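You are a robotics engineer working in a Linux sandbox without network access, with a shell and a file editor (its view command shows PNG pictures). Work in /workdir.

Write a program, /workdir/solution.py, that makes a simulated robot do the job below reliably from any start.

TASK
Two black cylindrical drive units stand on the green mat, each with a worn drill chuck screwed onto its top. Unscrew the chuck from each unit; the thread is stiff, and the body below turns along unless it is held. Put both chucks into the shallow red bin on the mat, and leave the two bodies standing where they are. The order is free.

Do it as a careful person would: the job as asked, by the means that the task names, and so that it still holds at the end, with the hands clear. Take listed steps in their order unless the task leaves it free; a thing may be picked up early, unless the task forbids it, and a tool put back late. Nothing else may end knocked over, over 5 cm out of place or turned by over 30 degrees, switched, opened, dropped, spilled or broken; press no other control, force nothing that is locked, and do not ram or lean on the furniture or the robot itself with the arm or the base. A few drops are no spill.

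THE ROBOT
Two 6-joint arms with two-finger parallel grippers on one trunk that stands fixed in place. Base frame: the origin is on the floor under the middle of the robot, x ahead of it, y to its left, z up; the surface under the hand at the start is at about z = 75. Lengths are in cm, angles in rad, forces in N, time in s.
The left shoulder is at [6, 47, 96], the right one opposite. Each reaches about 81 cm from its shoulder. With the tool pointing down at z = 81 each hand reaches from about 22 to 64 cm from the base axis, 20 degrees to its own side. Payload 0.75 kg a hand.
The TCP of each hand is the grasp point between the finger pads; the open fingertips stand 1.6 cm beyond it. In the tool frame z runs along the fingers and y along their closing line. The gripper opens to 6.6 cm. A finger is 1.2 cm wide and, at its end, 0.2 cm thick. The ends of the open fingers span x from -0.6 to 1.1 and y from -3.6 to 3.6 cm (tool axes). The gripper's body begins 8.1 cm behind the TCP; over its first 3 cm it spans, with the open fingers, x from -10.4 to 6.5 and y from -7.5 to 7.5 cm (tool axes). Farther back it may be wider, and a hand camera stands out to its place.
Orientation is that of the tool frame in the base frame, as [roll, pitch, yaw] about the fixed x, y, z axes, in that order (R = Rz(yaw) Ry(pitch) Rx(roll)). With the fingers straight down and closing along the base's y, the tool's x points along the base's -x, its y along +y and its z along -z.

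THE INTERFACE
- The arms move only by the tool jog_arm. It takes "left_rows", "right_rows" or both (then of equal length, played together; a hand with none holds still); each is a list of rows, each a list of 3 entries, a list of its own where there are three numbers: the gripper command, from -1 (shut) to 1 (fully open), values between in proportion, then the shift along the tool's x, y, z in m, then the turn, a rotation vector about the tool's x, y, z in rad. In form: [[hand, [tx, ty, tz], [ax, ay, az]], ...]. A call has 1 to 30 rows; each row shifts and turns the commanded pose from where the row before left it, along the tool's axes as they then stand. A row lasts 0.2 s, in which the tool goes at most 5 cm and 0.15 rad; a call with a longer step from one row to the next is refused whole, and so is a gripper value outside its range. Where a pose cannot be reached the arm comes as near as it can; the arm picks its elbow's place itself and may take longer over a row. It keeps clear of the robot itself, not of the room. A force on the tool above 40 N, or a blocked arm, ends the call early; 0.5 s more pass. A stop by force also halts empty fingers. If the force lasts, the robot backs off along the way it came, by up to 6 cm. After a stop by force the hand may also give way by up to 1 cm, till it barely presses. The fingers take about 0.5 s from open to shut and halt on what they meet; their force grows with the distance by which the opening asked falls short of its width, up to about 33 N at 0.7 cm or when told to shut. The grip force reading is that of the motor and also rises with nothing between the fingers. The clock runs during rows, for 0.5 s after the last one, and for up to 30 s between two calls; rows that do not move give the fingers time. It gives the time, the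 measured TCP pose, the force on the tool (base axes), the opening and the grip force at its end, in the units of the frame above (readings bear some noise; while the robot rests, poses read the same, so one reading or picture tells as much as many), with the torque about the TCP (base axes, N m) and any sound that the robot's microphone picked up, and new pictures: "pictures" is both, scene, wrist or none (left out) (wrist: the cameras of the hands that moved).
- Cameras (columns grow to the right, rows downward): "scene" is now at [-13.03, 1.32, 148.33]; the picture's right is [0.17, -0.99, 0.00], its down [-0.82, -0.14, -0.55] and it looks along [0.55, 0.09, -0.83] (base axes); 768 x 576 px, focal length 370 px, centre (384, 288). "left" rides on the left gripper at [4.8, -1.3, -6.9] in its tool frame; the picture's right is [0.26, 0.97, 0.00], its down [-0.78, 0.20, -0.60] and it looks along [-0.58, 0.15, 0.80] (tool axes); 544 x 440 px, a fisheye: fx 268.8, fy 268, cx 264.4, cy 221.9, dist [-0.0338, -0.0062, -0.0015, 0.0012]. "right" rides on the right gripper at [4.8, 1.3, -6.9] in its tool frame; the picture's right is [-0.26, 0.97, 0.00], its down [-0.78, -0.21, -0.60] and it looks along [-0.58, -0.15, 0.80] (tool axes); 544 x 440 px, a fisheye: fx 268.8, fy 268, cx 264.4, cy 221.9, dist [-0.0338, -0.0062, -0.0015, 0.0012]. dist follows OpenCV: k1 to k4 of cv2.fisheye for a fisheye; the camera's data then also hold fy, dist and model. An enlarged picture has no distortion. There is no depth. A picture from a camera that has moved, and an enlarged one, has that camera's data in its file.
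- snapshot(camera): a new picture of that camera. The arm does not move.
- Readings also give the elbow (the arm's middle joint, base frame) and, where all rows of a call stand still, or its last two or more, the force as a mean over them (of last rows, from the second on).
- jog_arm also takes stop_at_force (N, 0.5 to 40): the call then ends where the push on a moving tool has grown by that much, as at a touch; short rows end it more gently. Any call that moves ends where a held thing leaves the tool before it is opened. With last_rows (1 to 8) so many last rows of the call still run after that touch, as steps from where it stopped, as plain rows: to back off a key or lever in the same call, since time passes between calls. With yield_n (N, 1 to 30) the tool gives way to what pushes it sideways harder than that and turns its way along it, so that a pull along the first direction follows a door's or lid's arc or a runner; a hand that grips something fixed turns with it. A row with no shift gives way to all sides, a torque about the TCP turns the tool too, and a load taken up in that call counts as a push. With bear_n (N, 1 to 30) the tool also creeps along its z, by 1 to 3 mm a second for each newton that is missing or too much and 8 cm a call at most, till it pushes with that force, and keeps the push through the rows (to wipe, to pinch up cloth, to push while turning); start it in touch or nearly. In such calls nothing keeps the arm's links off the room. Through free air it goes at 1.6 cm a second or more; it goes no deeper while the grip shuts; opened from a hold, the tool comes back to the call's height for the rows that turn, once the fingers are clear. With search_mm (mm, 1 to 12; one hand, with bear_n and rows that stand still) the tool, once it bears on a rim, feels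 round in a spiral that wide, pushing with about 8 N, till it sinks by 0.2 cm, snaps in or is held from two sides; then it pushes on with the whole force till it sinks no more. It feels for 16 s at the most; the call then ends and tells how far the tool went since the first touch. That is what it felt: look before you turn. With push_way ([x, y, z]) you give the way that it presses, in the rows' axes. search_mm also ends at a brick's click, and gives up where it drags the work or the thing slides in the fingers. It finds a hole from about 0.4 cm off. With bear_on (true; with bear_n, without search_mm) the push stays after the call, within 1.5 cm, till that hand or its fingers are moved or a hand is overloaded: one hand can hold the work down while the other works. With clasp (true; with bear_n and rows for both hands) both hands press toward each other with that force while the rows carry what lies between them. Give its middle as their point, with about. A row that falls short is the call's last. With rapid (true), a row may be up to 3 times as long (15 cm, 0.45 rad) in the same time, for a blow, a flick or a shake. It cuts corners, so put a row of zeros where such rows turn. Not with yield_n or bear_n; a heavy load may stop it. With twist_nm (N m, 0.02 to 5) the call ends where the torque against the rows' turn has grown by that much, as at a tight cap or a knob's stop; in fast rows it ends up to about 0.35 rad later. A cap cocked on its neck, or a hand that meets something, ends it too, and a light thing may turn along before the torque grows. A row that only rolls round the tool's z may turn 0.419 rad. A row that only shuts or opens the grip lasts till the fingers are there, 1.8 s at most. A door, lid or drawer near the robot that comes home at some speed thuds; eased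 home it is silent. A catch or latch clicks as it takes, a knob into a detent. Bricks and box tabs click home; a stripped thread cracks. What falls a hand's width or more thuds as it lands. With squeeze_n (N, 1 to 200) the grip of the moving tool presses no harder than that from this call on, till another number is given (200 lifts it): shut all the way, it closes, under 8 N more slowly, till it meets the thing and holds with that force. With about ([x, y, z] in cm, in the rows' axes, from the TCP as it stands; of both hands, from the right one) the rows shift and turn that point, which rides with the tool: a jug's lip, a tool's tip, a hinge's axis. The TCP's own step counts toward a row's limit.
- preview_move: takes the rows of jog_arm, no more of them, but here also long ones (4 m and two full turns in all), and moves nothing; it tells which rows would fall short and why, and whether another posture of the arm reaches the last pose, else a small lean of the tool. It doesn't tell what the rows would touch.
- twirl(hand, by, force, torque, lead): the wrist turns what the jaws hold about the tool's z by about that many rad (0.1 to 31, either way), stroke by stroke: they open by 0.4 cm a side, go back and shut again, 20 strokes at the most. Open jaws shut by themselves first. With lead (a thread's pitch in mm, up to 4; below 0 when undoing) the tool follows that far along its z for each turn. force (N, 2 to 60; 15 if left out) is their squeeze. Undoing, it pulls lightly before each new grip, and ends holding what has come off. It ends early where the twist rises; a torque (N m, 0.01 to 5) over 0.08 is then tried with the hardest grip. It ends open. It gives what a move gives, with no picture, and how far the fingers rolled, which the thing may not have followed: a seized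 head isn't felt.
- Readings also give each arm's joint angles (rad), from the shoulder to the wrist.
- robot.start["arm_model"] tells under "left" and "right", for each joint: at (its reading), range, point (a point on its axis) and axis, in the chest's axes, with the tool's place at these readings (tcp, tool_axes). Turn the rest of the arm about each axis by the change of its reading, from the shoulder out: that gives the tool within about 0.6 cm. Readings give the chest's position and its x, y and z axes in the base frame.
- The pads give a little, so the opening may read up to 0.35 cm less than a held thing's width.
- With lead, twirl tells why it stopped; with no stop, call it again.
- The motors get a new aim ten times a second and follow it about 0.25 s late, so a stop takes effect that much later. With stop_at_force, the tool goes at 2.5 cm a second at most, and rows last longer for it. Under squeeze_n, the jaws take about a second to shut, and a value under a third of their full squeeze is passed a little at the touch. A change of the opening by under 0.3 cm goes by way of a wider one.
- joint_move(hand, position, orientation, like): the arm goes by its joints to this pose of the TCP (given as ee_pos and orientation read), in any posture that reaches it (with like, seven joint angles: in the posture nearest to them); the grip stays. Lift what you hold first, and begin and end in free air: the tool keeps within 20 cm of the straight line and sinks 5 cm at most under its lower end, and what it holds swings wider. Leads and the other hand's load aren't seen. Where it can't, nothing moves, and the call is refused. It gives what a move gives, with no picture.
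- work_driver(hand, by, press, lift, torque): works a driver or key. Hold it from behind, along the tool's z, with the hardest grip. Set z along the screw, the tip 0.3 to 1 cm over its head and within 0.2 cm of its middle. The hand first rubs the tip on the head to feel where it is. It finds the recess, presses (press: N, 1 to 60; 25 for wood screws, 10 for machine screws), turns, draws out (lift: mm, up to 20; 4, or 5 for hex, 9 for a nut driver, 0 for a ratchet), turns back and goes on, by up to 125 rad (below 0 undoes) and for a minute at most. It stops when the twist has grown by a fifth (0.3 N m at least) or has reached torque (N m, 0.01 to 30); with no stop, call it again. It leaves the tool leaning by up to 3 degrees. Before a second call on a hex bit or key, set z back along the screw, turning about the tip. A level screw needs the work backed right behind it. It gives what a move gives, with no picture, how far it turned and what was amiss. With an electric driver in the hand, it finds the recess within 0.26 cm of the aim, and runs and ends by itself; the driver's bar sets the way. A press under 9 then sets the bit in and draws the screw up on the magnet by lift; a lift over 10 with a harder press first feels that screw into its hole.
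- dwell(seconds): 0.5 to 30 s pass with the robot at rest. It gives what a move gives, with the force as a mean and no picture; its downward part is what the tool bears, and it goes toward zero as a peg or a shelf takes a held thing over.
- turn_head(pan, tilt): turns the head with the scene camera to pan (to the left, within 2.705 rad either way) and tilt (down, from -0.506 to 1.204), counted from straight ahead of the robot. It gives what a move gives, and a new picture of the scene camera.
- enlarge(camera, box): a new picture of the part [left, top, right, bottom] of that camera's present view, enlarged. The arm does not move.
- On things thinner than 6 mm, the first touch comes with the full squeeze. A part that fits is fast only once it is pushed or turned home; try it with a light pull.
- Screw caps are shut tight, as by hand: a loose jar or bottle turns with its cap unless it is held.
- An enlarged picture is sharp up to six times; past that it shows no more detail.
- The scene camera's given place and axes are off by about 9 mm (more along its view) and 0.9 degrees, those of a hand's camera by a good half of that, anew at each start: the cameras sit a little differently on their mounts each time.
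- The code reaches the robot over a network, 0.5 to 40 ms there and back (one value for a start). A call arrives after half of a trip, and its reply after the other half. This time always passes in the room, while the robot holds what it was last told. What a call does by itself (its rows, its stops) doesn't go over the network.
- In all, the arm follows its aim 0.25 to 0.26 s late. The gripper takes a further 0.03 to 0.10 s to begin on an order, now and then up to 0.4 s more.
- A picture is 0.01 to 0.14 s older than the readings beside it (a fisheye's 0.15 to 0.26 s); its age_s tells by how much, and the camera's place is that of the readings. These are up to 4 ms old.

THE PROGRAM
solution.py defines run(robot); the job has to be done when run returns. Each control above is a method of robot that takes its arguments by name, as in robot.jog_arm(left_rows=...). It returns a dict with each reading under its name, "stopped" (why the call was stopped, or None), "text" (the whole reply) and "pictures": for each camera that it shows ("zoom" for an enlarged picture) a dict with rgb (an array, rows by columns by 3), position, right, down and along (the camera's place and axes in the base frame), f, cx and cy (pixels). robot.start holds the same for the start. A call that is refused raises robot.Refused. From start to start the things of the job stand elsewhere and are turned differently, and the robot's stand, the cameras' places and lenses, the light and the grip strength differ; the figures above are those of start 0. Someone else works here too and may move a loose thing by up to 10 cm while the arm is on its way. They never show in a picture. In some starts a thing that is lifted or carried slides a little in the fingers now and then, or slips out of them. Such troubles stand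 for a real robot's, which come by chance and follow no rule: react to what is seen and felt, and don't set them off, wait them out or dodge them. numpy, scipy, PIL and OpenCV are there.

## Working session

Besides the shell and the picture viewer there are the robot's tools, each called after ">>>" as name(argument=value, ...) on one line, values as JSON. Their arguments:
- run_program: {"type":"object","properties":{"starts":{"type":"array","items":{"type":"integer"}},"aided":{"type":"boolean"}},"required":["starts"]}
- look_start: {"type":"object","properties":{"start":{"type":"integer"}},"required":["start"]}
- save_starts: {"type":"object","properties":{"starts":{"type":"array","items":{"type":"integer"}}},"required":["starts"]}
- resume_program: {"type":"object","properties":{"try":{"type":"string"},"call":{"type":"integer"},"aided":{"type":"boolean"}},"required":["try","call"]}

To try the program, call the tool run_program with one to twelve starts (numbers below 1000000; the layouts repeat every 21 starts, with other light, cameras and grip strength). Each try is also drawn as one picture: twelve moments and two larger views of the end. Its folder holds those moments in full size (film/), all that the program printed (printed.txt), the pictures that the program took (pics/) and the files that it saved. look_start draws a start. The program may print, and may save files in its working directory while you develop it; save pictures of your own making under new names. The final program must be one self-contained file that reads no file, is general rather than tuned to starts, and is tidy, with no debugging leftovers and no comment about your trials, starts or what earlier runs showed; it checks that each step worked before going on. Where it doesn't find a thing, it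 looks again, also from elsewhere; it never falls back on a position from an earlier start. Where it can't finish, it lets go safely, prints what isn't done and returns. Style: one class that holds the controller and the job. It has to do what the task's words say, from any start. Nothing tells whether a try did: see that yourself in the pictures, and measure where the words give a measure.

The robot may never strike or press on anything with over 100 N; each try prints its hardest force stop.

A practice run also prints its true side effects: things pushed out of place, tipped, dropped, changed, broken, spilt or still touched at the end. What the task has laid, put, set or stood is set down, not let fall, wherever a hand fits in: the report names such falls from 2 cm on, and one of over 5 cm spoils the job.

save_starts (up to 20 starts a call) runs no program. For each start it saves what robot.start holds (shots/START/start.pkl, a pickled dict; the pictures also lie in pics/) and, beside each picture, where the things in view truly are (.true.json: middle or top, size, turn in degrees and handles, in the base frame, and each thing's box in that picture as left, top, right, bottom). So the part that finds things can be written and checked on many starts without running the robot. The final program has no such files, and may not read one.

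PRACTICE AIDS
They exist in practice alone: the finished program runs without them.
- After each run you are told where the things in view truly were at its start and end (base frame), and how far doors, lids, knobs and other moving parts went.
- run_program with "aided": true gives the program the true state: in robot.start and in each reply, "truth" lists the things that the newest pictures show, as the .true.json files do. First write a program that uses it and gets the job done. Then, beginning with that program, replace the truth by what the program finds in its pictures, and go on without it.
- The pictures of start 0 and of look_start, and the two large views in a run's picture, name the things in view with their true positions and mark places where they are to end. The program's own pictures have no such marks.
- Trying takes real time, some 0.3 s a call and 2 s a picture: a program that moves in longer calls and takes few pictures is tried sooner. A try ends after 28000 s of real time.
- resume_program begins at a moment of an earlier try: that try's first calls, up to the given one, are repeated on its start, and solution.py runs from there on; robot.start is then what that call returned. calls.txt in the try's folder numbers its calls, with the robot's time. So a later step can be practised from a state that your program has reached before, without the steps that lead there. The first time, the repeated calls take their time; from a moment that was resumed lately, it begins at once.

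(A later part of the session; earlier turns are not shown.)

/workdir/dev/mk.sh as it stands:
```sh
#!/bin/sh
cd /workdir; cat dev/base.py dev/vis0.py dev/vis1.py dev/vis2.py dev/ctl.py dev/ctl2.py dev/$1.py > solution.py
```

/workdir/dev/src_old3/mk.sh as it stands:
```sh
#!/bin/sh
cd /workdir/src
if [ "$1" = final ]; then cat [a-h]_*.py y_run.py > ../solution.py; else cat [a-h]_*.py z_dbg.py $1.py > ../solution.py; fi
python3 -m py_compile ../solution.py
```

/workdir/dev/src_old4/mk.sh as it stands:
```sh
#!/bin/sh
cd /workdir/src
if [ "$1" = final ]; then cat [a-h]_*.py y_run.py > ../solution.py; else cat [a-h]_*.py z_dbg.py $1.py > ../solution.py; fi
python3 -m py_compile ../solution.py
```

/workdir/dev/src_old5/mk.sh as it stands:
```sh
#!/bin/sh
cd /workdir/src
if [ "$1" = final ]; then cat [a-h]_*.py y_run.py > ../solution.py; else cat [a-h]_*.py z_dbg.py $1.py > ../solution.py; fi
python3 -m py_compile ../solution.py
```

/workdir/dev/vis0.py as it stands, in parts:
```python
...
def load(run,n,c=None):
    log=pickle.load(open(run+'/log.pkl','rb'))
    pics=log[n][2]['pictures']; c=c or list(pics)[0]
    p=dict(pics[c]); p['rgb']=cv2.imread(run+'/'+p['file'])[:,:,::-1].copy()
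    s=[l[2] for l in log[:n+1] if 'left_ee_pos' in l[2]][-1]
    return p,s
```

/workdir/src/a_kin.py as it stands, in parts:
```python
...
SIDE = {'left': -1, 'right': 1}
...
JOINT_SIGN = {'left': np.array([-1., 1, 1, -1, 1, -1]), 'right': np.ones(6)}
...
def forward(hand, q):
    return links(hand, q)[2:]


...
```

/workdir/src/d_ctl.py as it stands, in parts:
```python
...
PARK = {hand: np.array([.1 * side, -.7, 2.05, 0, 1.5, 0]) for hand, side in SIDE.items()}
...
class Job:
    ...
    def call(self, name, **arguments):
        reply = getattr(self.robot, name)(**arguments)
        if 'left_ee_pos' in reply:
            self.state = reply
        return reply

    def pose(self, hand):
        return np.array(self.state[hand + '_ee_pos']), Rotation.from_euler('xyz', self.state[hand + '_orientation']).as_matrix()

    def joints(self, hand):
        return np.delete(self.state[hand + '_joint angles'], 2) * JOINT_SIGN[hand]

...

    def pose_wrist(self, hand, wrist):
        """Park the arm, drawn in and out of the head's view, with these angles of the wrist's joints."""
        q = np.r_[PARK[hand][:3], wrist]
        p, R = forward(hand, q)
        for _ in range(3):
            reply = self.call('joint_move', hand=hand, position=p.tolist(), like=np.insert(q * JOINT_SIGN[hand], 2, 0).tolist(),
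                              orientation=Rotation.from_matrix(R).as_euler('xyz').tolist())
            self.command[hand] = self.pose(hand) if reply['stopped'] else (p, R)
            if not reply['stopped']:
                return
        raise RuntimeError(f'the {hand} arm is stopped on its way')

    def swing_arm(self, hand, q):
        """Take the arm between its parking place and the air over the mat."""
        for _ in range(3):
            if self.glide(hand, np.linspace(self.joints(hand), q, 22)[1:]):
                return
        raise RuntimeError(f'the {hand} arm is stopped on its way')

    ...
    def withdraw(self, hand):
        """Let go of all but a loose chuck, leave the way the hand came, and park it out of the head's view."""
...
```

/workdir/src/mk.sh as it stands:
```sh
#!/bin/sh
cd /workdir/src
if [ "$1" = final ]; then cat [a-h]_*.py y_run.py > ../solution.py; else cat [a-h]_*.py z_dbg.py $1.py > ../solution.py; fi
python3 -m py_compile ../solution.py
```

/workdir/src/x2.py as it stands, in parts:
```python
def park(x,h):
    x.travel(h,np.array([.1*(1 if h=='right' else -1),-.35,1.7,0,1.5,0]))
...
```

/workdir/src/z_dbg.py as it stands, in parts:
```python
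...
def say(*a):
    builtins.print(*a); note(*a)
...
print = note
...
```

```bash
cd /workdir && sed -n 270,520p src/d_ctl.py; cat src/y_run.py; cat src/z_dbg.py
```

```text
    # ------------------------------------------------------------ handling

    def reach(self, hand, part, heading, grip, onward=()):
        """Bring the open hand round a part, guided by its camera.  Gives foot and axis as this hand finds them."""
        def easiest(options):
            poses = through(shifted([*way, *onward], self.offset[hand]), 3)
            paths = [joint_path(hand, poses, q) for q in options]
            self.check(min(map(strain, paths), default=np.inf) < .15, f'the part is out of the {hand} hand\'s reach')
            return options[np.argmin([max(strain(path), 0) + .01 * np.abs(path[:, 3]).max() for path in paths])]

        def note(foot):
            self.offset[hand] = foot - part['foot']
            self.offsets[hand].append(self.offset[hand])
            usual = (np.median(self.offsets[hand], 0) + self.offset[hand]) / 2
            self.scene['shoulder'][hand] = SHOULDER[hand] - usual.clip(-4, 4)

        self.scene['failed'].append((hand, heading, part['foot']))
        self.offset[hand] = SHOULDER[hand] - self.scene['shoulder'][hand]
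        way, expected = way_in(self.scene, part['foot'], heading, grip), part['foot'] + self.offset[hand]
        q = easiest(postures(hand, *shifted(way, self.offset[hand])[0]))
        self.pose_wrist(hand, q[3:])
        self.swing_arm(hand, q)
        picture = self.hand_picture(hand)
        foot, axis, score = fit_part(picture, part, expected, UP, (2.5, 2.5, 1.5), .05)
        beyond = fit_part(picture, part, foot + part['foot'] - self.others(part)[0]['foot'], axis, .7, .02)
        if beyond[2] > SEEN and norm(beyond[0] - expected) < 7:     # the first was its neighbour
            foot, axis, score = beyond
        self.check(score > SEEN and norm(foot - expected) < 7, f'the {hand} hand does not find its part')
        note(foot)
        easiest([self.joints(hand)])
        for sinking, back, spread in ((shifted(way[1:3], self.offset[hand]), 9, 1.5), ([], 4.5, .6)):
            self.advance(hand, *sinking, grasp_pose(foot, axis, heading, grip, back), within=.5)
            foot, axis = self.look(hand, part, foot, axis, spread)
        note(foot)
        part['touched'] = True
        self.advance(hand, grasp_pose(foot, axis, heading, grip), step=1)
        return foot, axis

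    def close(self, hand):
        self.grip(hand, -1.)
        self.check(self.holds(hand), f'the {hand} hand has no hold')

    def slide(self, part, target):
        """Slide a part over the mat without turning it."""
        cost, *plan = slides(self.scene, part, self.others(part), target[None])[0]
        self.check(np.isfinite(cost), 'there is no way to slide a part')
        hand, grip, heading, route = plan
        _, upright = self.reach(hand, part, heading, grip, [grasp_pose(at, UP, heading, grip) for at in route])
        self.close(hand)
        p, R = self.pose(hand)
        load = 1.2 if part['shape'] is BODY else 3.5 if grip == HIGH_GRIP else 2.5
        ways = through([(p + at - part['foot'], R) for at in (part['foot'], *route[1:-1], target)], 1)
        for stretch in [ways[k:k + 7] for k in range(0, len(ways), 7)] + [ways[-1:]]:
            start = self.pose(hand)[0]
            self.follow(hand, *[(np.r_[at[:2], start[2] - .1], R) for at, _ in stretch], load=load)
            short = norm((self.pose(hand)[0] - stretch[-1][0])[:2])
            if grip == HIGH_GRIP:
                self.stand_up(hand, upright)
            moved = self.pose(hand)[0] - start
            self.trail[hand] = shifted(self.trail[hand], moved)
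            part['foot'] = part['foot'] + moved * [1, 1, 0]
            self.check(self.holds(hand) and short < 2.5, 'a part does not slide along')
        self.lower(hand, 3.5)
        self.scene['failed'].pop()

    def stand_up(self, hand, upright):
        """Dragged by its top, a unit may tip in the fingers.  If it has, go back over its base."""
        for _ in range(3):
            picture, (p, R) = self.hand_picture(hand), self.pose(hand)
            guesses = [turn(lean * R[:, 1]) @ upright for lean in (0, .75, -.75)]
            fits = (fit_solid(picture, UNIT, p + .3 * R[:, 0] - HIGH_GRIP[1] * axis, axis, .5, .22) for axis in guesses)
            lean = next((axis for _, axis, score in fits if score > SEEN), upright) - upright
            if norm(lean) < .17:
                return
            self.follow(hand, (p - HIGH_GRIP[1] * lean - .3 * UP, R), step=.7, load=0.)

    def lower(self, hand, most):
        """Go down till what the hand holds rests on something.  Tells whether it does."""
        p, R = self.pose(hand)
        while (height := self.pose(hand)[0][2]) > p[2] - most:
            self.follow(hand, (np.r_[p[:2], height - 1.1], R), step=.6)
            if height - self.pose(hand)[0][2] < .55:
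                return True
        return False

    def unscrew(self, part):
        """One hand holds the body; the other swings the chuck round its axis, stroke by stroke, till it lifts off."""
        def swing(start, end):
            """Drift is how the turner's idea of the unit's place changes with its heading."""
            self.follow(turner, *[grasp_pose(foot + (at - start) * drift, axis, at, TURN_GRIP) for at in np.linspace(start, end, 10)[1:]])
            return foot + (end - start) * drift

        cost, *plan = setups(self.scene, part['foot'][None], self.others(part))[0]
        self.check(np.isfinite(cost), 'the hands do not both get to the unit')
        holder, heading, (wide, narrow) = plan
        turner, (first, last), drift = OTHER[holder], sorted((wide, narrow)), np.zeros(3)
        self.reach(holder, part, heading, HOLD_GRIP)
        self.close(holder)
        onward = [grasp_pose(part['foot'], UP, at, TURN_GRIP) for at in np.linspace(wide, narrow, 5)]
        foot, axis = self.look(turner, part, *self.reach(turner, part, wide, TURN_GRIP, onward), .4)
        self.trail[turner] += [self.pose(turner), grasp_pose(foot, axis, (3 * wide + narrow) / 4, TURN_GRIP)]
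        before = foot + TURN_GRIP[1] * axis
        foot, axis = self.look(turner, part, swing(wide, narrow), axis, .6)
        drift, at, held = (foot + TURN_GRIP[1] * axis - before) / (narrow - wide), narrow, self.pose(holder)[0]
        for stroke in range(int(5 * np.pi / (last - first))):
            if stroke % 3 == 2:
                self.grip(holder, .75)          # lets the unit settle on the mat again
                self.close(holder)
            if at != first:
                foot, axis = self.look(turner, part, swing(at, first), axis, .4)
            self.goto(turner, grasp_pose(foot, axis, first, TURN_GRIP), within=.5)
            self.close(turner)
            foot, at = swing(first, last), last
            self.trail = {hand: shifted(trail, self.pose(holder)[0] - held) for hand, trail in self.trail.items()}
            held = self.pose(holder)[0]
            self.check(self.holds(holder), 'the body has left the hand')
            if self.lifts_off(turner):
                del self.scene['failed'][-2:]
                self.carrier, part['shape'] = turner, BODY
                return
            self.grip(turner, 1.)
        raise RuntimeError('the chuck does not come off')

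    def lifts_off(self, hand):
        """Pull lightly on the chuck, and lift it clear of the spindle if it comes without the body."""
        def apart():
            return self.pose(hand)[0][2] - self.pose(OTHER[hand])[0][2]

        (p, R), before = self.pose(hand), apart()
        for height, least in ((1.4, .2), (2.4, 1.), (3.3, 2.)):
            self.follow(hand, raised(hand, p, R, height), load=2.4, step=.5)
            if apart() - before < least:
                self.follow(hand, (p, R), load=0., step=.5)
                return False
        return True

    def fetch(self, chuck):
        """Take up a chuck from the mat."""
        _, hand, heading, grip = pickup(self.scene, chuck, self.parts)
        self.reach(hand, chuck, heading, grip)
        self.close(hand)
        self.scene['failed'].pop()
        self.carrier, (p, R) = hand, self.pose(hand)
        self.follow(hand, (p + 5 * UP, R), load=2.4, step=1)

    def deliver(self, hand):
        """Set the chuck down at a free place in the bin, or on the mat once the work is given up."""
        other, (p, R), giving_up = OTHER[hand], self.pose(hand), self.failures > PATIENCE + 2
        places = mat_places(self.scene, self.parts) if giving_up else bin_places(self.scene)
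        self.trail[hand] = [(overhead(self.scene, p), R), (np.r_[p[:2], MAT + 15.5], R)] if p[2] < MAT + 21 else []
        balls = np.c_[arm_balls(SHOULDER[other], *self.pose(other))[0] - self.offset[other], RADII]
        cost, way = delivery(self.scene, hand, self.joints(hand), self.offset[hand], self.parts, balls, places)
        if cost > 25 and self.trail[other]:
            self.withdraw(other)
            return self.deliver(hand)
        self.check(way, 'there is no way into the bin')
        p, R = way.pop()
        try:
            self.goto(hand, *way, within=.8)
        finally:
            self.trail[hand] = [(overhead(self.scene, self.pose(hand)[0]), self.pose(hand)[1])]
        self.check(self.holds(hand), 'the chuck has slipped out of the hand')
        p = p if giving_up else p + self.find_bin_below(hand)
        self.advance(hand, (np.r_[p[:2], self.pose(hand)[0][2]], R), (p + 2.5 * UP, R), within=.5)
        rests = self.lower(hand, 6.5) and self.pose(hand)[0][2] < p[2] + 1.2
        self.check(rests and self.holds(hand), 'the chuck does not come to rest in the bin')
        self.glide(hand, [self.joints(hand)], 0.)
        self.grip(hand, RELEASE)
        self.carrier = None

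    def find_bin_below(self, hand):
        """How far from its expected place the hand sees the bin."""
        picture, p = from_above(self.hand_picture(hand)), self.pose(hand)[0]
        ball = p + 3.2 * unit(np.random.default_rng(0).normal(size=(100, 3)))
        picture['hidden'] |= silhouette(picture, ball[ball[:, 2] < picture['position'][2] - 1])
        expected = dict(self.scene['bin'], at=self.scene['bin']['at'] + self.offset[hand])
        red = main_patches(redness(picture) & ~picture['hidden'] & silhouette(picture, bin_corners(expected, 6)))
        self.check(len(red), 'the bin is not where it was')
        tray, mismatch = fit_bin(picture, filled(picture, red), expected, 1)
        shift = tray['at'] - expected['at']
        self.check(mismatch < .35 and norm(shift) < 4.5 and abs(tray['yaw'] - expected['yaw']) < .25, 'the bin is not where it was')
        return shift

    # ------------------------------------------------------------ the job

    def due(self, part):
        """Units come first, while there is patience left; then whatever is out of its place."""
        if self.failures < PATIENCE and any(each['shape'] is UNIT for each in self.parts):
            return part['shape'] is UNIT
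        return self.astray(part)

    def fetch_due(self):
        """A fallen chuck comes before all that, unless the hands have failed at it twice."""
        if self.carrier or not self.loose or self.failures >= PATIENCE:
            return False
        tries = sum(norm(foot - self.loose['foot']) < 2.5 for _, _, foot in self.scene['failed'])
        return tries < 2 or not any(map(self.due, self.parts))

    def busy(self):
        return self.carrier or self.fetch_due() or any(map(self.due, self.parts))

    def step(self):
        """Do what is next."""
        if self.fetch_due():
            self.fetch(self.loose)
        if not self.carrier:
            for self.scene['leeway'], planner in ((0, errand), (1, errand), (0, handover), (2, errand), (2, handover)):
                cost, part, moves = next_errand(self.scene, self.parts, self.due, planner)
                if np.isfinite(cost):
                    break
            self.check(np.isfinite(cost), 'there is no room to work')
            if moves:
                return self.slide(*moves[0])
            self.unscrew(part)
        self.deliver(self.carrier)

    def attempt(self, action, *arguments):
        """Tells whether an action went through."""
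        try:
            action(*arguments)
        except (RuntimeError, self.robot.Refused) as trouble:
            print('A step failed:', trouble)
            self.failures += 1
            return False
        return True

    def report(self):
        if not self.parts:
            return 'Not done: the bin and the two units were not found.'
        undone = ['a chuck is still on its unit' for part in self.parts if part['shape'] is UNIT]
        undone += ['a body is out of its place' for part in self.parts if self.astray(part)]
        undone += ['a chuck is still in the hand'] * bool(self.carrier)
        undone += ['a chuck is not to be seen in the bin'] * self.missing()
        return 'Not done: ' + '; '.join(undone) + '.' if undone else 'Both chucks are in the bin, and the bodies are in their places.'

    def run(self):
        for rounds_left in range(70)[::-1]:
            hands = sorted(SIDE, key=lambda hand: -self.pose(hand)[0][2])
            ready = all([self.attempt(self.withdraw, hand) for hand in hands]) and self.attempt(self.survey)
            if ready and not self.busy() or self.failures > 2 * PATIENCE or not rounds_left:
                break
            if ready:
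                self.attempt(self.step)
        print(self.report())


def run(robot):
    Job(robot).run()


# ======== development only
import pickle, time, builtins, traceback
_log = None
def say(*a):
    builtins.print(*a); note(*a)
def note(*a):
    global _log
    if _log is None: _log = open('log.txt', 'w')
    builtins.print(*a, file=_log, flush=True)
np.set_printoptions(precision=2, suppress=True, linewidth=200)
def crop(pic, shape, foot, axis, size=300):
    F, out, up = facing(foot, axis, np.asarray(pic['position'])); P, T, pol, _ = solid_outline(shape, out, up)
    u = project(pic, P @ F + foot)
    c = (u.min(0) + u.max(0)) / 2; r = (u.max(0) - u.min(0)).max() * .7; k = size / 2 / r
    M = np.array([[k, 0, size / 2 - k * c[0]], [0, k, size / 2 - k * c[1]]])
    im = cv2.warpAffine((255 * (pic['rgb'][:, :, ::-1] / 255.).clip(0, 1) ** .7).astype(np.uint8), M, (size, size), flags=cv2.INTER_CUBIC)
    for v, q in zip(u @ M[:, :2].T + M[:, 2], pol): cv2.circle(im, tuple(int(round(t)) for t in v), 1, [(0, 255, 255), (0, 0, 255), (255, 100, 0)][int(q)], -1)
    return im
_fit_solid = fit_solid
def fit_solid(picture, shape, foot, axis, spread, tilt, **k):
    f, a, s = _fit_solid(picture, shape, foot, axis, spread, tilt, **k); d = Dbg.me
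    if d is None or np.max(spread) > 5: return f, a, s
    n = len(d.log) - 1; name = 'U' if shape is UNIT else 'B' if shape is BODY else 'C'
    im = crop(picture, shape, f, a); cv2.putText(im, '%d %s %.2f' % (n, name, s), (3, 14), 0, .5, (0, 255, 0), 1); s > .15 * (shape is CHUCK) - .5 * (shape is not CHUCK) and cv2.imwrite('fit%03d%s%s.jpg' % (n, name, '' if not d.fits or d.fits[-1][0] != n else 'b'), im)
    d.fits.append((n, {k: v for k, v in picture.items() if k not in ('rgb', 'hidden')}, dict(d.mount), name, foot, axis, spread, tilt, f, a, s))
    mid = (shape[0][0] + shape[-1][0]) / 2
    if shape is not CHUCK or s > .15 or 'dist' in picture: note('   fit', n, name, 'foot', f, 'moved', f + mid * a - foot - mid * axis, 'tilt', np.degrees(a[:2]).round(1), 'score %.2f' % s)
    return f, a, s
class Dbg(Job):
    me = None; verbose = True
    def __init__(self, robot):
        Dbg.me = self; self.log = []; self.fits = []; self.truth = []; self.take('start', None, robot.start); super().__init__(robot)
    def take(self, name, args, r):
        if r.get('truth'): self.truth = r['truth']
        pics = {}
        for c, p in (r.get('pictures') or {}).items():
            fn = 'p%03d_%s.png' % (len(self.log), c); cv2.imwrite(fn, p['rgb'][:, :, ::-1], [cv2.IMWRITE_PNG_COMPRESSION, 3]); pics[c] = {k: v for k, v in p.items() if k != 'rgb'}; pics[c]['file'] = fn
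            if c == 'scene': self.scene_pic = p
        self.log.append((name, args, {**r, 'pictures': pics}))
        std = ('left_', 'right_', 'chest', 'head', 'clock', 'left joints', 'right joints', 'pictures', 'stops so far', 'taken')
        ex = [l for l in r['text'].split('\n') if not l.startswith(std)]
        if ex and name not in ('start', 'enlarge'): note('   >>', len(self.log) - 1, name, ' | '.join(ex)[:400])
    def call(self, name, **k):
        r = super().call(name, **k); self.take(name, k, r); return r
    def save(self): pickle.dump(self.log, open('log.pkl', 'wb')); pickle.dump(self.fits, open('fits.pkl', 'wb'))
    def glide(self, hand, path, *a, **k):
        r = super().glide(hand, path, *a, **k); p, R = self.pose(hand); P, Q = forward(hand, path[-1]); q = self.joints(hand)
        if self.verbose: note('  glide', len(self.log) - 1, hand[0], 't%.0f' % self.state['clock'], 'p', p.round(1), 'miss', p - P, 'qmiss', ((q - path[-1]) * 1000).round().astype(int), 'tau', (-jacobian(hand, q, 1) @ self.state[hand + '_ft_force'])[:3].round(1), 'q', q[1:].round(2), 'w', self.width(hand))
        return r
    def tr(self, snap=True, near=None):
        if snap: self.call('snapshot', camera='scene')
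        note('   truth', len(self.log) - 1, *['%s %s %d/%d' % (t['name'][0], t['centre'], t['yaw'], t['tilt']) for t in self.truth if t['name'] != 'parts tray' and t['centre'][2] < 112 and t['centre'][0] < 90 and (near is None or norm(np.array(t['centre'][:2]) - near[:2]) < 7.5)])
    def zoom(self, P, half):
        pic = self.scene_pic; u = project(pic, np.array(P, float)); r = half * pic['f'] / norm(np.array(P) - pic['position'])
        return self.call('enlarge', camera='scene', box=[int(max(0, u[0] - r * 4 / 3)), int(max(0, u[1] - r)), int(min(768, u[0] + r * 4 / 3)), int(min(576, u[1] + r))])
    def true_scene(self):
        self.call('snapshot', camera='scene'); T = self.truth
        b = [t for t in T if t['name'] == 'parts bin' and t['centre'][2] < 80 and t['centre'][0] < 70][0]
        return dict(at=np.r_[b['centre'][:2], MAT], yaw=np.radians(b['yaw'])), [dict(shape=UNIT, foot=np.r_[t['centre'][:2], MAT], axis=UP) for t in T if t['name'] == 'drive unit']
    def brief(self):
        return ' '.join('%s%s %d/%d' % (t['name'][0], t['centre'], t['yaw'], t['tilt']) for t in self.truth if t['name'] != 'parts tray' and t['centre'][2] < 112 and t['centre'][0] < 90)
    def survey(self):
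        super().survey(); self.tr(False); b = self.scene['bin']
        note('SURVEY', len(self.log) - 1, 'bin', b['at'][:2], '%.0f' % np.degrees(b['yaw']), 'contents', len(self.scene['contents']), self.binned, *[('U' if p['shape'] is UNIT else 'B', p['foot'][:2], p['home'][:2]) for p in self.parts])
    def report(self):
        r = super().report(); say(r); return ''
    def attempt(self, action, *a):
        def loud(*a):
            try: action(*a)
            except self.robot.Refused as e: say('REFUSED', len(self.log) - 1, str(e)[:100]); raise
        return super().attempt(loud, *a)
    def fetch(self, c):
        note('FETCH', len(self.log) - 1, c['foot'], c['along']); super().fetch(c)
    def slide(self, part, target):
        note('SLIDE', len(self.log) - 1, part['foot'][:2], target[:2]); super().slide(part, target)
        if self.truth: self.tr()
    def reach(self, hand, part, heading, grip, onward=()):
        note('REACH', len(self.log) - 1, hand, 'heading %.0f' % np.degrees(heading), 'pitch %.0f' % np.degrees(grip[0])); r = super().reach(hand, part, heading, grip, onward); note('  offset', self.offset[hand], r[0] - part['foot']); return r
    def close(self, hand):
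        try: super().close(hand)
        finally: note('  closed', hand, self.width(hand))
    def lifts_off(self, hand):
        if self.truth: self.tr(False)
        n = len(self.log); d = lambda r: r[hand + '_ee_pos'][2] - r[OTHER[hand] + '_ee_pos'][2]; d0 = d(self.state)
        r = super().lifts_off(hand); note('  PULL', r, *['%.2f' % (d(l[2]) - d0) for l in self.log[n:] if 'left_ee_pos' in l[2]]); return r
    def unscrew(self, part):
        note('UNSCREW', len(self.log) - 1); super().unscrew(part)
    def deliver(self, hand):
        note('DELIVER', len(self.log) - 1); super().deliver(hand); self.tr()
    def check(self, condition, trouble):
        if not condition:
            say('TROUBLE', len(self.log) - 1, trouble); self.call('snapshot', camera='scene'); self.tr(False)
        super().check(condition, trouble)
_fit_bin = fit_bin
def fit_bin(picture, red, tray, rise):
    t, m = _fit_bin(picture, red, tray, rise); d = Dbg.me
    if d and rise:
        im = picture['rgb'][:, :, ::-1].copy(); im[picture['hidden']] //= 3; im[red & ~picture['hidden']] |= np.array([90, 0, 0], np.uint8)
        cv2.polylines(im, [cv2.convexHull(project(picture, bin_corners(t)).astype(np.int32))], True, (0, 255, 0)); cv2.imwrite('bin%03d.jpg' % (len(d.log) - 1), im)
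        note('   binfit', t['at'] - tray['at'], '%.1f' % np.degrees(t['yaw'] - tray['yaw']), 'mismatch %.2f' % m)
    return t, m
print = note
def run(robot):
    x = Dbg(robot)
    try: experiment(x)
    except Exception: note(traceback.format_exc()); say(traceback.format_exc()[-500:])
    finally: x.save()
```

```bash
cd /workdir && rm -rf dev/src_old6 && cp -r src dev/src_old6 && python3 - <<'E'
s=open('src/d_ctl.py').read()
old=s[s.index("    def pose_wrist(self, hand, wrist):"):s.index("    def swing_arm(")]
new='''    def park(self, hand, wrist):
        """Draw the arm in, out of the head's view, with these angles of the wrist's joints."""
        q = np.r_[PARK[hand][:3], wrist]
        p, R = forward(hand, q)
        for _ in range(3):
            reply = self.call('joint_move', hand=hand, position=p.tolist(), like=np.insert(q * JOINT_SIGN[hand], 2, 0).tolist(),
                              orientation=Rotation.from_matrix(R).as_euler('xyz').tolist())
            self.command[hand] = self.pose(hand) if reply['stopped'] else (p, R)
            if not reply['stopped']:
                return
        raise RuntimeError(f'the {hand} arm is stopped on its way')

    def pose_wrist(self, hand, wrist):
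        """Like park, by way of a nearly straight wrist where one move would sweep too wide."""
        try:
            self.park(hand, wrist)
        except self.robot.Refused:
            self.park(hand, (self.joints(hand)[3:] + wrist) * [.5, 0, .5] + [0, .4, 0])
            self.park(hand, wrist)

'''
s=s.replace(old,new)
open('src/d_ctl.py','w').write(s)
E
cat > src/x6.py <<'E'
def experiment(x):
    for hand in SIDE: x.withdraw(hand)
    for hand in SIDE:
        for w in ([2.8, -1.2, -2.0], [-2.8, -1.5, 2.5], [2.5, -1.7, 2.7], [-2.6, -.9, -2.6], [1.5, 1.9, -2.5]):
            for goal in (np.array(w), PARK[hand][3:]):
                n = len(x.log)
                try: x.pose_wrist(hand, goal); r = 'ok'
                except Exception as e: r = 'FAIL ' + str(e)[:80]
                say(hand, goal, r, len(x.log) - n, x.joints(hand))
E
src/mk.sh x6; grep -n "REFUSED" -B6 runs/032_*51*/log.txt | cut -c1-220 | head -20; ls runs | tail -3
```

```text
265-   fit 245 U foot [52.82 -0.75 75.07] moved [-0.09 -0.09  0.13] tilt [ 2.5 -0.1] score 0.35
266-  glide 246 r t519 p [52.5 -0.4 79.1] miss [-0.54  0.25 -0.24] qmiss [ 9 -4 13 -2 -1 -1] tau [-0.8  1.1 -1.2] q [ 1.13  1.01  1.44  0.93 -1.93] w 6.58
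267-  glide 247 r t520 p [52.8 -0.5 79.4] miss [-0.18  0.11  0.1 ] qmiss [ 2 -4  6  5  2 -5] tau [ 0.5 -1.   0.1] q [ 1.13  1.01  1.45  0.93 -1.93] w 6.58
268-  offset [-0.83 -0.08  0.07] [-0.83 -0.08  0.07]
269-  closed right 4.24
270-REACH 248 left heading -90 pitch 18
271:REFUSED 248 it found no way there; nothing moved
032_start61
032_start62
032_start66
```

>>> run_program(starts=[51], aided=true)

```text
start 51: the program ran to its end; ended at 82 s after 24 calls; force stops 0; side effects: none; picture: runs/033_start51/film.png
truly, at the start (base frame, cm): drive unit middle [60.2, 25.1, 78.6], turned -83.0 degrees; keyless chuck middle [60.2, 25.1, 85.5], turned -83.0 degrees; parts bin middle [38.6, 13.9, 77.2], turned -105.0 degrees; drive unit middle [56.7, 8.0, 78.6], turned -2.0 degrees; keyless chuck middle [56.7, 8.0, 85.5], turned -2.0 degrees
truly, at the end (base frame, cm): drive unit middle [60.2, 25.1, 78.6], turned -83.0 degrees; keyless chuck middle [60.2, 25.1, 85.5], turned -83.0 degrees; parts bin middle [38.6, 13.9, 77.2], turned -105.0 degrees; drive unit middle [56.7, 8.0, 78.6], turned -2.0 degrees; keyless chuck middle [56.7, 8.0, 85.5], turned -2.0 degrees
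left [ 2.8 -1.2 -2. ] ok 1 [-0.1  -0.69  2.06  2.8  -1.2  -2.  ]
left [0.  1.5 0. ] ok 1 [-0.1  -0.7   2.05  0.    1.5   0.01]
left [-2.8 -1.5  2.5] ok 1 [-0.1  -0.7   2.06 -2.8  -1.5   2.49]
left [0.  1.5 0. ] ok 1 [-0.1  -0.71  2.07 -0.    1.49  0.  ]
left [ 2.5 -1.7  2.7] ok 1 [-0.1  -0.69  2.06  2.5  -1.7   2.7 ]
left [0.  1.5 0. ] ok 1 [-0.11 -0.69  2.06  0.01  1.49 -0.  ]
left [-2.6 -0.9 -2.6] ok 1 [-0.1  -0.69  2.06 -2.6  -0.9  -2.6 ]
left [0.  1.5 0. ] ok 1 [-0.1  -0.69  2.06 -0.    1.5  -0.01]
left [ 1.5  1.9 -2.5] ok 1 [-0.1  -0.69  2.06  1.49  1.9  -2.5 ]
left [0.  1.5 0. ] ok 1 [-0.1  -0.69  2.06  0.    1.51 -0.  ]
right [ 2.8 -1.2 -2. ] ok 2 [ 0.1  -0.69  2.05  2.8  -1.2  -2.  ]
right [0.  1.5 0. ] ok 1 [ 0.1  -0.7   2.07  0.    1.5   0.  ]
right [-2.8 -1.5  2.5] ok 1 [ 0.1  -0.7   2.07 -2.8  -1.5   2.5 ]
right [0.  1.5 0. ] ok 1 [ 0.1  -0.69  2.05 -0.01  1.49  0.  ]
right [ 2.5 -1.7  2.7] ok 1 [ 0.1  -0.7   2.06  2.5  -1.7   2.69]
right [0.  1.5 0. ] ok 1 [ 0.1  -0.7   2.07  0.01  1.5   0.  ]
right [-2.6 -0.9 -2.6] ok 1 [ 0.1  -0.7   2.05 -2.6  -0.9  -2.6 ]
right [0.  1.5 0. ] ok 1 [ 0.1  -0.68  2.05  0.    1.5  -0.01]
right [ 1.5  1.9 -2.5] ok 1 [ 0.1  -0.69  2.05  1.49  1.9  -2.5 ]
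right [0.  1.5 0. ] ok 1 [ 0.1  -0.69  2.05  0.01  1.51 -0.01]
```

```bash
cd /workdir && grep ">>" runs/033_start51/log.txt | cut -c1-260 | head -20; sed -n 246,253p runs/032_start51/calls.txt | cut -c1-330; ls runs/032_start51 | grep -v -E "^(fit|p[0-9]|bin)"
```

```text
246 518.7 s jog_arm
247 520.0 s jog_arm
248 521.4 s jog_arm
249 522.7 s jog_arm
250 524.5 s jog_arm
251 527.8 s jog_arm
252 533.2 s jog_arm
253 534.9 s joint_move
calls.txt
film
film.png
log.pkl
log.txt
pics
printed.txt
solution.py
```

```bash
cd /workdir && python3 - <<'E'
import pickle, numpy as np
np.set_printoptions(precision=2, suppress=True, linewidth=200)
L=pickle.load(open('runs/033_start51/log.pkl','rb'))
for i,(n,a,r) in enumerate(L):
    if n=='joint_move': print(i, a['hand'], np.array(a['like']), r['stopped'], np.array(r[a['hand']+'_joint angles']), r['clock'])
L=pickle.load(open('runs/032_start51/log.pkl','rb'))
for i,(n,a,r) in enumerate(L):
    if n=='joint_move' and 230<i<330: print(i, a['hand'], np.array(a['like']), r['stopped'], np.array(r[a['hand']+'_joint angles']), r['clock'])
E
```

```text
1 left [ 0.1  -0.7   0.    2.05 -0.    1.5  -0.  ] None [ 0.1  -0.68  0.    2.05  0.    1.51  0.  ] 1.8
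2 right [ 0.1  -0.7   0.    2.05  0.    1.5   0.  ] None [ 0.1  -0.68  0.    2.05  0.    1.51  0.  ] 3.8
3 left [ 0.1  -0.7   0.    2.05 -2.8  -1.2   2.  ] None [ 0.1  -0.69  0.    2.06 -2.8  -1.2   2.  ] 7.6
4 left [ 0.1  -0.7   0.    2.05 -0.    1.5  -0.  ] None [ 0.1  -0.7   0.    2.05 -0.    1.5  -0.01] 12.1
5 left [ 0.1  -0.7   0.    2.05  2.8  -1.5  -2.5 ] None [ 0.1  -0.7   0.    2.06  2.8  -1.5  -2.49] 17.2
6 left [ 0.1  -0.7   0.    2.05 -0.    1.5  -0.  ] None [ 0.1  -0.71  0.    2.07  0.    1.49 -0.  ] 21.6
7 left [ 0.1  -0.7   0.    2.05 -2.5  -1.7  -2.7 ] None [ 0.1  -0.69  0.    2.06 -2.5  -1.7  -2.7 ] 26.0
8 left [ 0.1  -0.7   0.    2.05 -0.    1.5  -0.  ] None [ 0.11 -0.69  0.    2.06 -0.01  1.49  0.  ] 30.3
9 left [ 0.1  -0.7   0.    2.05  2.6  -0.9   2.6 ] None [ 0.1  -0.69  0.    2.06  2.6  -0.9   2.6 ] 33.9
10 left [ 0.1  -0.7   0.    2.05 -0.    1.5  -0.  ] None [ 0.1  -0.69  0.    2.06  0.    1.5   0.01] 37.5
11 left [ 0.1  -0.7   0.    2.05 -1.5   1.9   2.5 ] None [ 0.1  -0.69  0.    2.06 -1.49  1.9   2.5 ] 40.1
12 left [ 0.1  -0.7   0.    2.05 -0.    1.5  -0.  ] None [ 0.1  -0.69  0.    2.06 -0.    1.51  0.  ] 42.6
13 right [ 0.1  -0.7   0.    2.05  1.4   0.4  -1.  ] None [ 0.1  -0.69  0.    2.05  1.39  0.41 -1.  ] 44.9
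14 right [ 0.1  -0.7   0.    2.05  2.8  -1.2  -2.  ] None [ 0.1  -0.69  0.    2.05  2.8  -1.2  -2.  ] 47.5
15 right [ 0.1  -0.7   0.    2.05  0.    1.5   0.  ] None [ 0.1  -0.7   0.    2.07  0.    1.5   0.  ] 51.4
16 right [ 0.1  -0.7   0.    2.05 -2.8  -1.5   2.5 ] None [ 0.1  -0.7   0.    2.07 -2.8  -1.5   2.5 ] 56.1
17 right [ 0.1  -0.7   0.    2.05  0.    1.5   0.  ] None [ 0.1  -0.69  0.    2.05 -0.01  1.49  0.  ] 60.5
18 right [ 0.1  -0.7   0.    2.05  2.5  -1.7   2.7 ] None [ 0.1  -0.7   0.    2.06  2.5  -1.7   2.69] 64.8
19 right [ 0.1  -0.7   0.    2.05  0.    1.5   0.  ] None [ 0.1  -0.7   0.    2.07  0.01  1.5   0.  ] 69.4
20 right [ 0.1  -0.7   0.    2.05 -2.6  -0.9  -2.6 ] None [ 0.1  -0.7   0.    2.05 -2.6  -0.9  -2.6 ] 73.3
21 right [ 0.1  -0.7   0.    2.05  0.    1.5   0.  ] None [ 0.1  -0.68  0.    2.05  0.    1.5  -0.01] 76.9
22 right [ 0.1  -0.7   0.    2.05  1.5   1.9  -2.5 ] None [ 0.1  -0.69  0.    2.05  1.49  1.9  -2.5 ] 79.5
23 right [ 0.1  -0.7   0.    2.05  0.    1.5   0.  ] None [ 0.1  -0.69  0.    2.05  0.01  1.51 -0.01] 82.0
233 left [ 0.1  -0.7   0.    2.05 -0.    1.5  -0.  ] None [ 0.1  -0.7   0.    2.05  0.    1.5  -0.01] 491.4
238 right [ 0.1  -0.7   0.    2.05  0.61  1.13 -1.34] None [ 0.1  -0.7   0.    2.05  0.6   1.13 -1.34] 502.4
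253 right [ 0.1  -0.7   0.    2.05  0.    1.5   0.  ] None [ 0.1  -0.7   0.    2.05  0.01  1.5  -0.01] 534.9
258 right [ 0.1  -0.7   0.    2.05  0.58  0.99 -1.18] None [ 0.1  -0.7   0.    2.06  0.58  0.99 -1.19] 548.2
271 left [ 0.1  -0.7   0.    2.05 -2.58 -1.01  2.03] None [ 0.1  -0.69  0.    2.05 -2.57 -1.    2.02] 574.1
```

```bash
cd /workdir && src/mk.sh final && wc -l solution.py && awk '{ if (length($0) > 125) print FILENAME": "FNR": "length($0) }' solution.py; python3 -m pyflakes solution.py 2>&1 | head; python3 - <<'E'
import ast, re
src=open('solution.py').read(); t=ast.parse(src)
names=[]
for n in t.body:
    if isinstance(n,(ast.FunctionDef,ast.ClassDef)): names.append(n.name)
    if isinstance(n,ast.ClassDef): names+=[m.name for m in n.body if isinstance(m,ast.FunctionDef)]
    if isinstance(n,ast.Assign):
        for x in n.targets: names+=[e.id for e in ast.walk(x) if isinstance(e,ast.Name)]
print([n for n in names if len(re.findall(r'\b'+n+r'\b',src))<2])
print(re.findall(r'open\(|pickle|truth|imwrite|start \d',src))
for f in ast.walk(t):
    if isinstance(f,ast.FunctionDef):
        st={e.id for e in ast.walk(f) if isinstance(e,ast.Name) and isinstance(e.ctx,ast.Store)}|{a.arg for a in f.args.args}
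        ld={e.id for e in ast.walk(f) if isinstance(e,ast.Name) and isinstance(e.ctx,ast.Load)}
        if st-ld-{'_','self'}: print(f.name, st-ld-{'_','self'})
E
```

```text
1329 solution.py
solution.py: 311: 129
solution.py: 326: 127
solution.py: 336: 131
solution.py: 358: 126
solution.py: 399: 131
solution.py: 437: 137
solution.py: 576: 129
solution.py: 696: 130
solution.py: 762: 135
solution.py: 782: 127
solution.py: 838: 128
solution.py: 890: 127
solution.py: 909: 128
solution.py: 983: 128
solution.py: 1011: 126
solution.py: 1065: 133
solution.py: 1171: 138
solution.py: 1262: 132
solution.py: 1315: 134
python3.13: No module named pyflakes
['__init__']
[]
```

```bash
cd /workdir && awk '{ if (length($0) > 120) print FILENAME":"FNR": "$0 }' src/[a-h]_*.py
```

```text
src/b_vis.py:121:                         (3.1, 3.1, -5.4), (3.1, .6, -5.4), (-2.6, .6, -5.4), (-2.6, 3.1, -5.4), (-2, .8, -7), (2.2, .8, -7)])
src/b_vis.py:170:     """Foot, axis and score of a round part expected within tilt of this axis, and spread (cm) of this place along three ways."""
src/b_vis.py:185:                    np.r_[np.broadcast_to(spread, 3), tilt, tilt], [max(b * scale, .9) for b in (.35, .2, .11, .06)], **options)
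src/b_vis.py:195:     at, along, score = fit_solid(dimmed, CHUCK, foot + height * UP - middle * part['along'], part['along'], spread, .15, **options)
src/b_wsurvey.py:21:     rays = np.c_[(np.reshape(pixels, (-1, 2)) - [picture['cx'], picture['cy']]) / picture['f'], np.ones(np.size(pixels) // 2)]
src/b_wsurvey.py:62:     _, label, stats, _ = cv2.connectedComponentsWithStats(cv2.morphologyEx(mask.astype(np.uint8), cv2.MORPH_OPEN, np.ones((5, 5))))
src/b_wsurvey.py:87:         x = minimize(mismatch, x, method='Nelder-Mead', options=dict(initial_simplex=x + size * np.eye(5, 4), xatol=.03)).x
src/b_wsurvey.py:100:             found += [fit_bin(picture, patch, dict(at=np.r_[centre, MAT], yaw=np.radians(angle + more)), 0) for more in (0, 45, 90, 135)]
src/b_wsurvey.py:119:     ridge = (cv2.morphologyEx(light, cv2.MORPH_TOPHAT, np.ones((9, 9))) > .25) & (sample(known.astype(np.uint8), at) == 0)
src/b_wsurvey.py:141:         return cv2.medianBlur(np.where(hidden, np.uint8(np.median(image[~hidden])), image), size) - image.astype(np.float32)
src/c_plan.py:42:     return [(high + (near[0][0] - high) * [s ** 1.5, s ** 1.5, s], pointing(heading, (1 - s) * np.radians(55) + s * grip[0]))
src/c_plan.py:78:     """The least clearance of the arm in these poses, whose positions may each be many.  Leeway makes margins smaller."""
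src/c_plan.py:81:     return np.minimum((gaps(scene, centres, parts) - RADII).min((-2, -1)) + scene['leeway'] / 2, slack.min(-1) + scene['leeway'])
src/c_plan.py:97:         cost += np.multiply.outer(np.abs(headings - heading) < .1, norm(feet - foot) < 2.5) * (who == hand) * 1.5 * EFFORT
src/c_plan.py:118:             for heading, first in zip(HEADINGS[hand][::2], entering(scene, hand, HEADINGS[hand][::2], grip, foot, parts)):
src/c_plan.py:121:                 toll = .3 + .15 * penalty(np.minimum(floor, room(scene, hand, [grasp_pose(grid, UP, heading, grip)], parts)))
src/c_plan.py:128:                 for k, last in zip(within, penalty(room(scene, hand, way_in(scene, targets[within], heading, grip), parts))):
src/c_plan.py:157:                 total = 2 * (hold + np.where(spare > -1e-6, 60 * (.35 - spare).clip(0) ** 2, np.inf)[:, None] + enter[wide]
src/c_plan.py:201:         there = [(0,) if norm(spot - part['foot']) == 0 else plan for spot, plan in zip(spots, slides(scene, part, parts, spots))]
src/c_plan.py:267:     return [(tray['at'] + about_z(tray['yaw']) @ [along, 0, BIN_FLOOR], 2 * (5.5 - abs(along))) for along in (-5.5, -4, -2, 2, 4, 5.5)]
src/c_plan.py:287:         gap = np.minimum.reduce([walls, taken, arm, from_shelf(scene, centres)] + [from_part(centres, part) for part in parts])
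src/d_ctl.py:7: SEEN, STANDS = .2, .27                          # least score of a part that is really there, for a hand and for the head
src/d_ctl.py:20:         self.offset = {hand: np.zeros(3) for hand in SIDE}      # from where the head sees a thing to where a hand finds it
src/d_ctl.py:35:         return np.array(self.state[hand + '_ee_pos']), Rotation.from_euler('xyz', self.state[hand + '_orientation']).as_matrix()
src/d_ctl.py:76:         back, on = (np.array([FRICTION_BACK, FRICTION_ON]) + np.outer([-.03, .2], [0, 1, 0, 0, 0, 0]) * load) / STIFFNESS
src/d_ctl.py:80:             lead = np.where(d > 0, np.maximum(lead, np.minimum(on, lead + d)), np.minimum(lead, np.maximum(back, lead + d)))
src/d_ctl.py:87:         self.check(path is not None and (np.abs(path - path.clip(JOINT_MIN, JOINT_MAX)) < .03).all(), 'a pose is out of reach')
src/d_ctl.py:106:             reply = self.call('joint_move', hand=hand, position=p.tolist(), like=np.insert(q * JOINT_SIGN[hand], 2, 0).tolist(),
src/d_ctl.py:180:         at, size = project(self.view, point), half * self.view['f'] / norm(point - self.view['position']) * np.array([4 / 3, 1])
src/d_ctl.py:183:         return self.call('enlarge', camera='scene', box=np.r_[at - size, at + size].astype(int).tolist())['pictures']['zoom']
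src/d_ctl.py:192:             at, _, score = fit_solid(near, shape, foot, UP, (1, 1, 2.5), .001, ways=np.array([[1, 0, 0], [0, 1, 0], ray]))
src/d_ctl.py:208:         if 'foot' in part and sample(behind(picture, others).astype(np.uint8), project(picture, part['foot'][None] + 5 * UP)):
src/d_ctl.py:213:         for foot in new_spots(odd_map(picture, self.scene['bin'], self.parts), self.scene['odd'], self.scene['mat'])[:4]:
src/d_ctl.py:217:             guesses = [dict(shape=CHUCK, along=along) for along in (UP, *(about_z(a)[0] for a in np.arange(16) * np.pi / 8))]
src/d_ctl.py:218:             fits = [(*fit_part(near, guess, foot, UP, (1.2, 1.2, .01), 0, tries=1500, seeds=16), guess) for guess in guesses]
src/d_ctl.py:262:         self.check(any(self.find_things(self.overview(*view)) for view in VIEWS), 'the bin and the two units are not all to be seen')
src/d_ctl.py:368:             self.follow(turner, *[grasp_pose(foot + (at - start) * drift, axis, at, TURN_GRIP) for at in np.linspace(start, end, 10)[1:]])
src/d_ctl.py:459:         self.check(mismatch < .35 and norm(shift) < 4.5 and abs(tray['yaw'] - expected['yaw']) < .25, 'the bin is not where it was')
src/d_ctl.py:512:         return 'Not done: ' + '; '.join(undone) + '.' if undone else 'Both chucks are in the bin, and the bodies are in their places.'
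```

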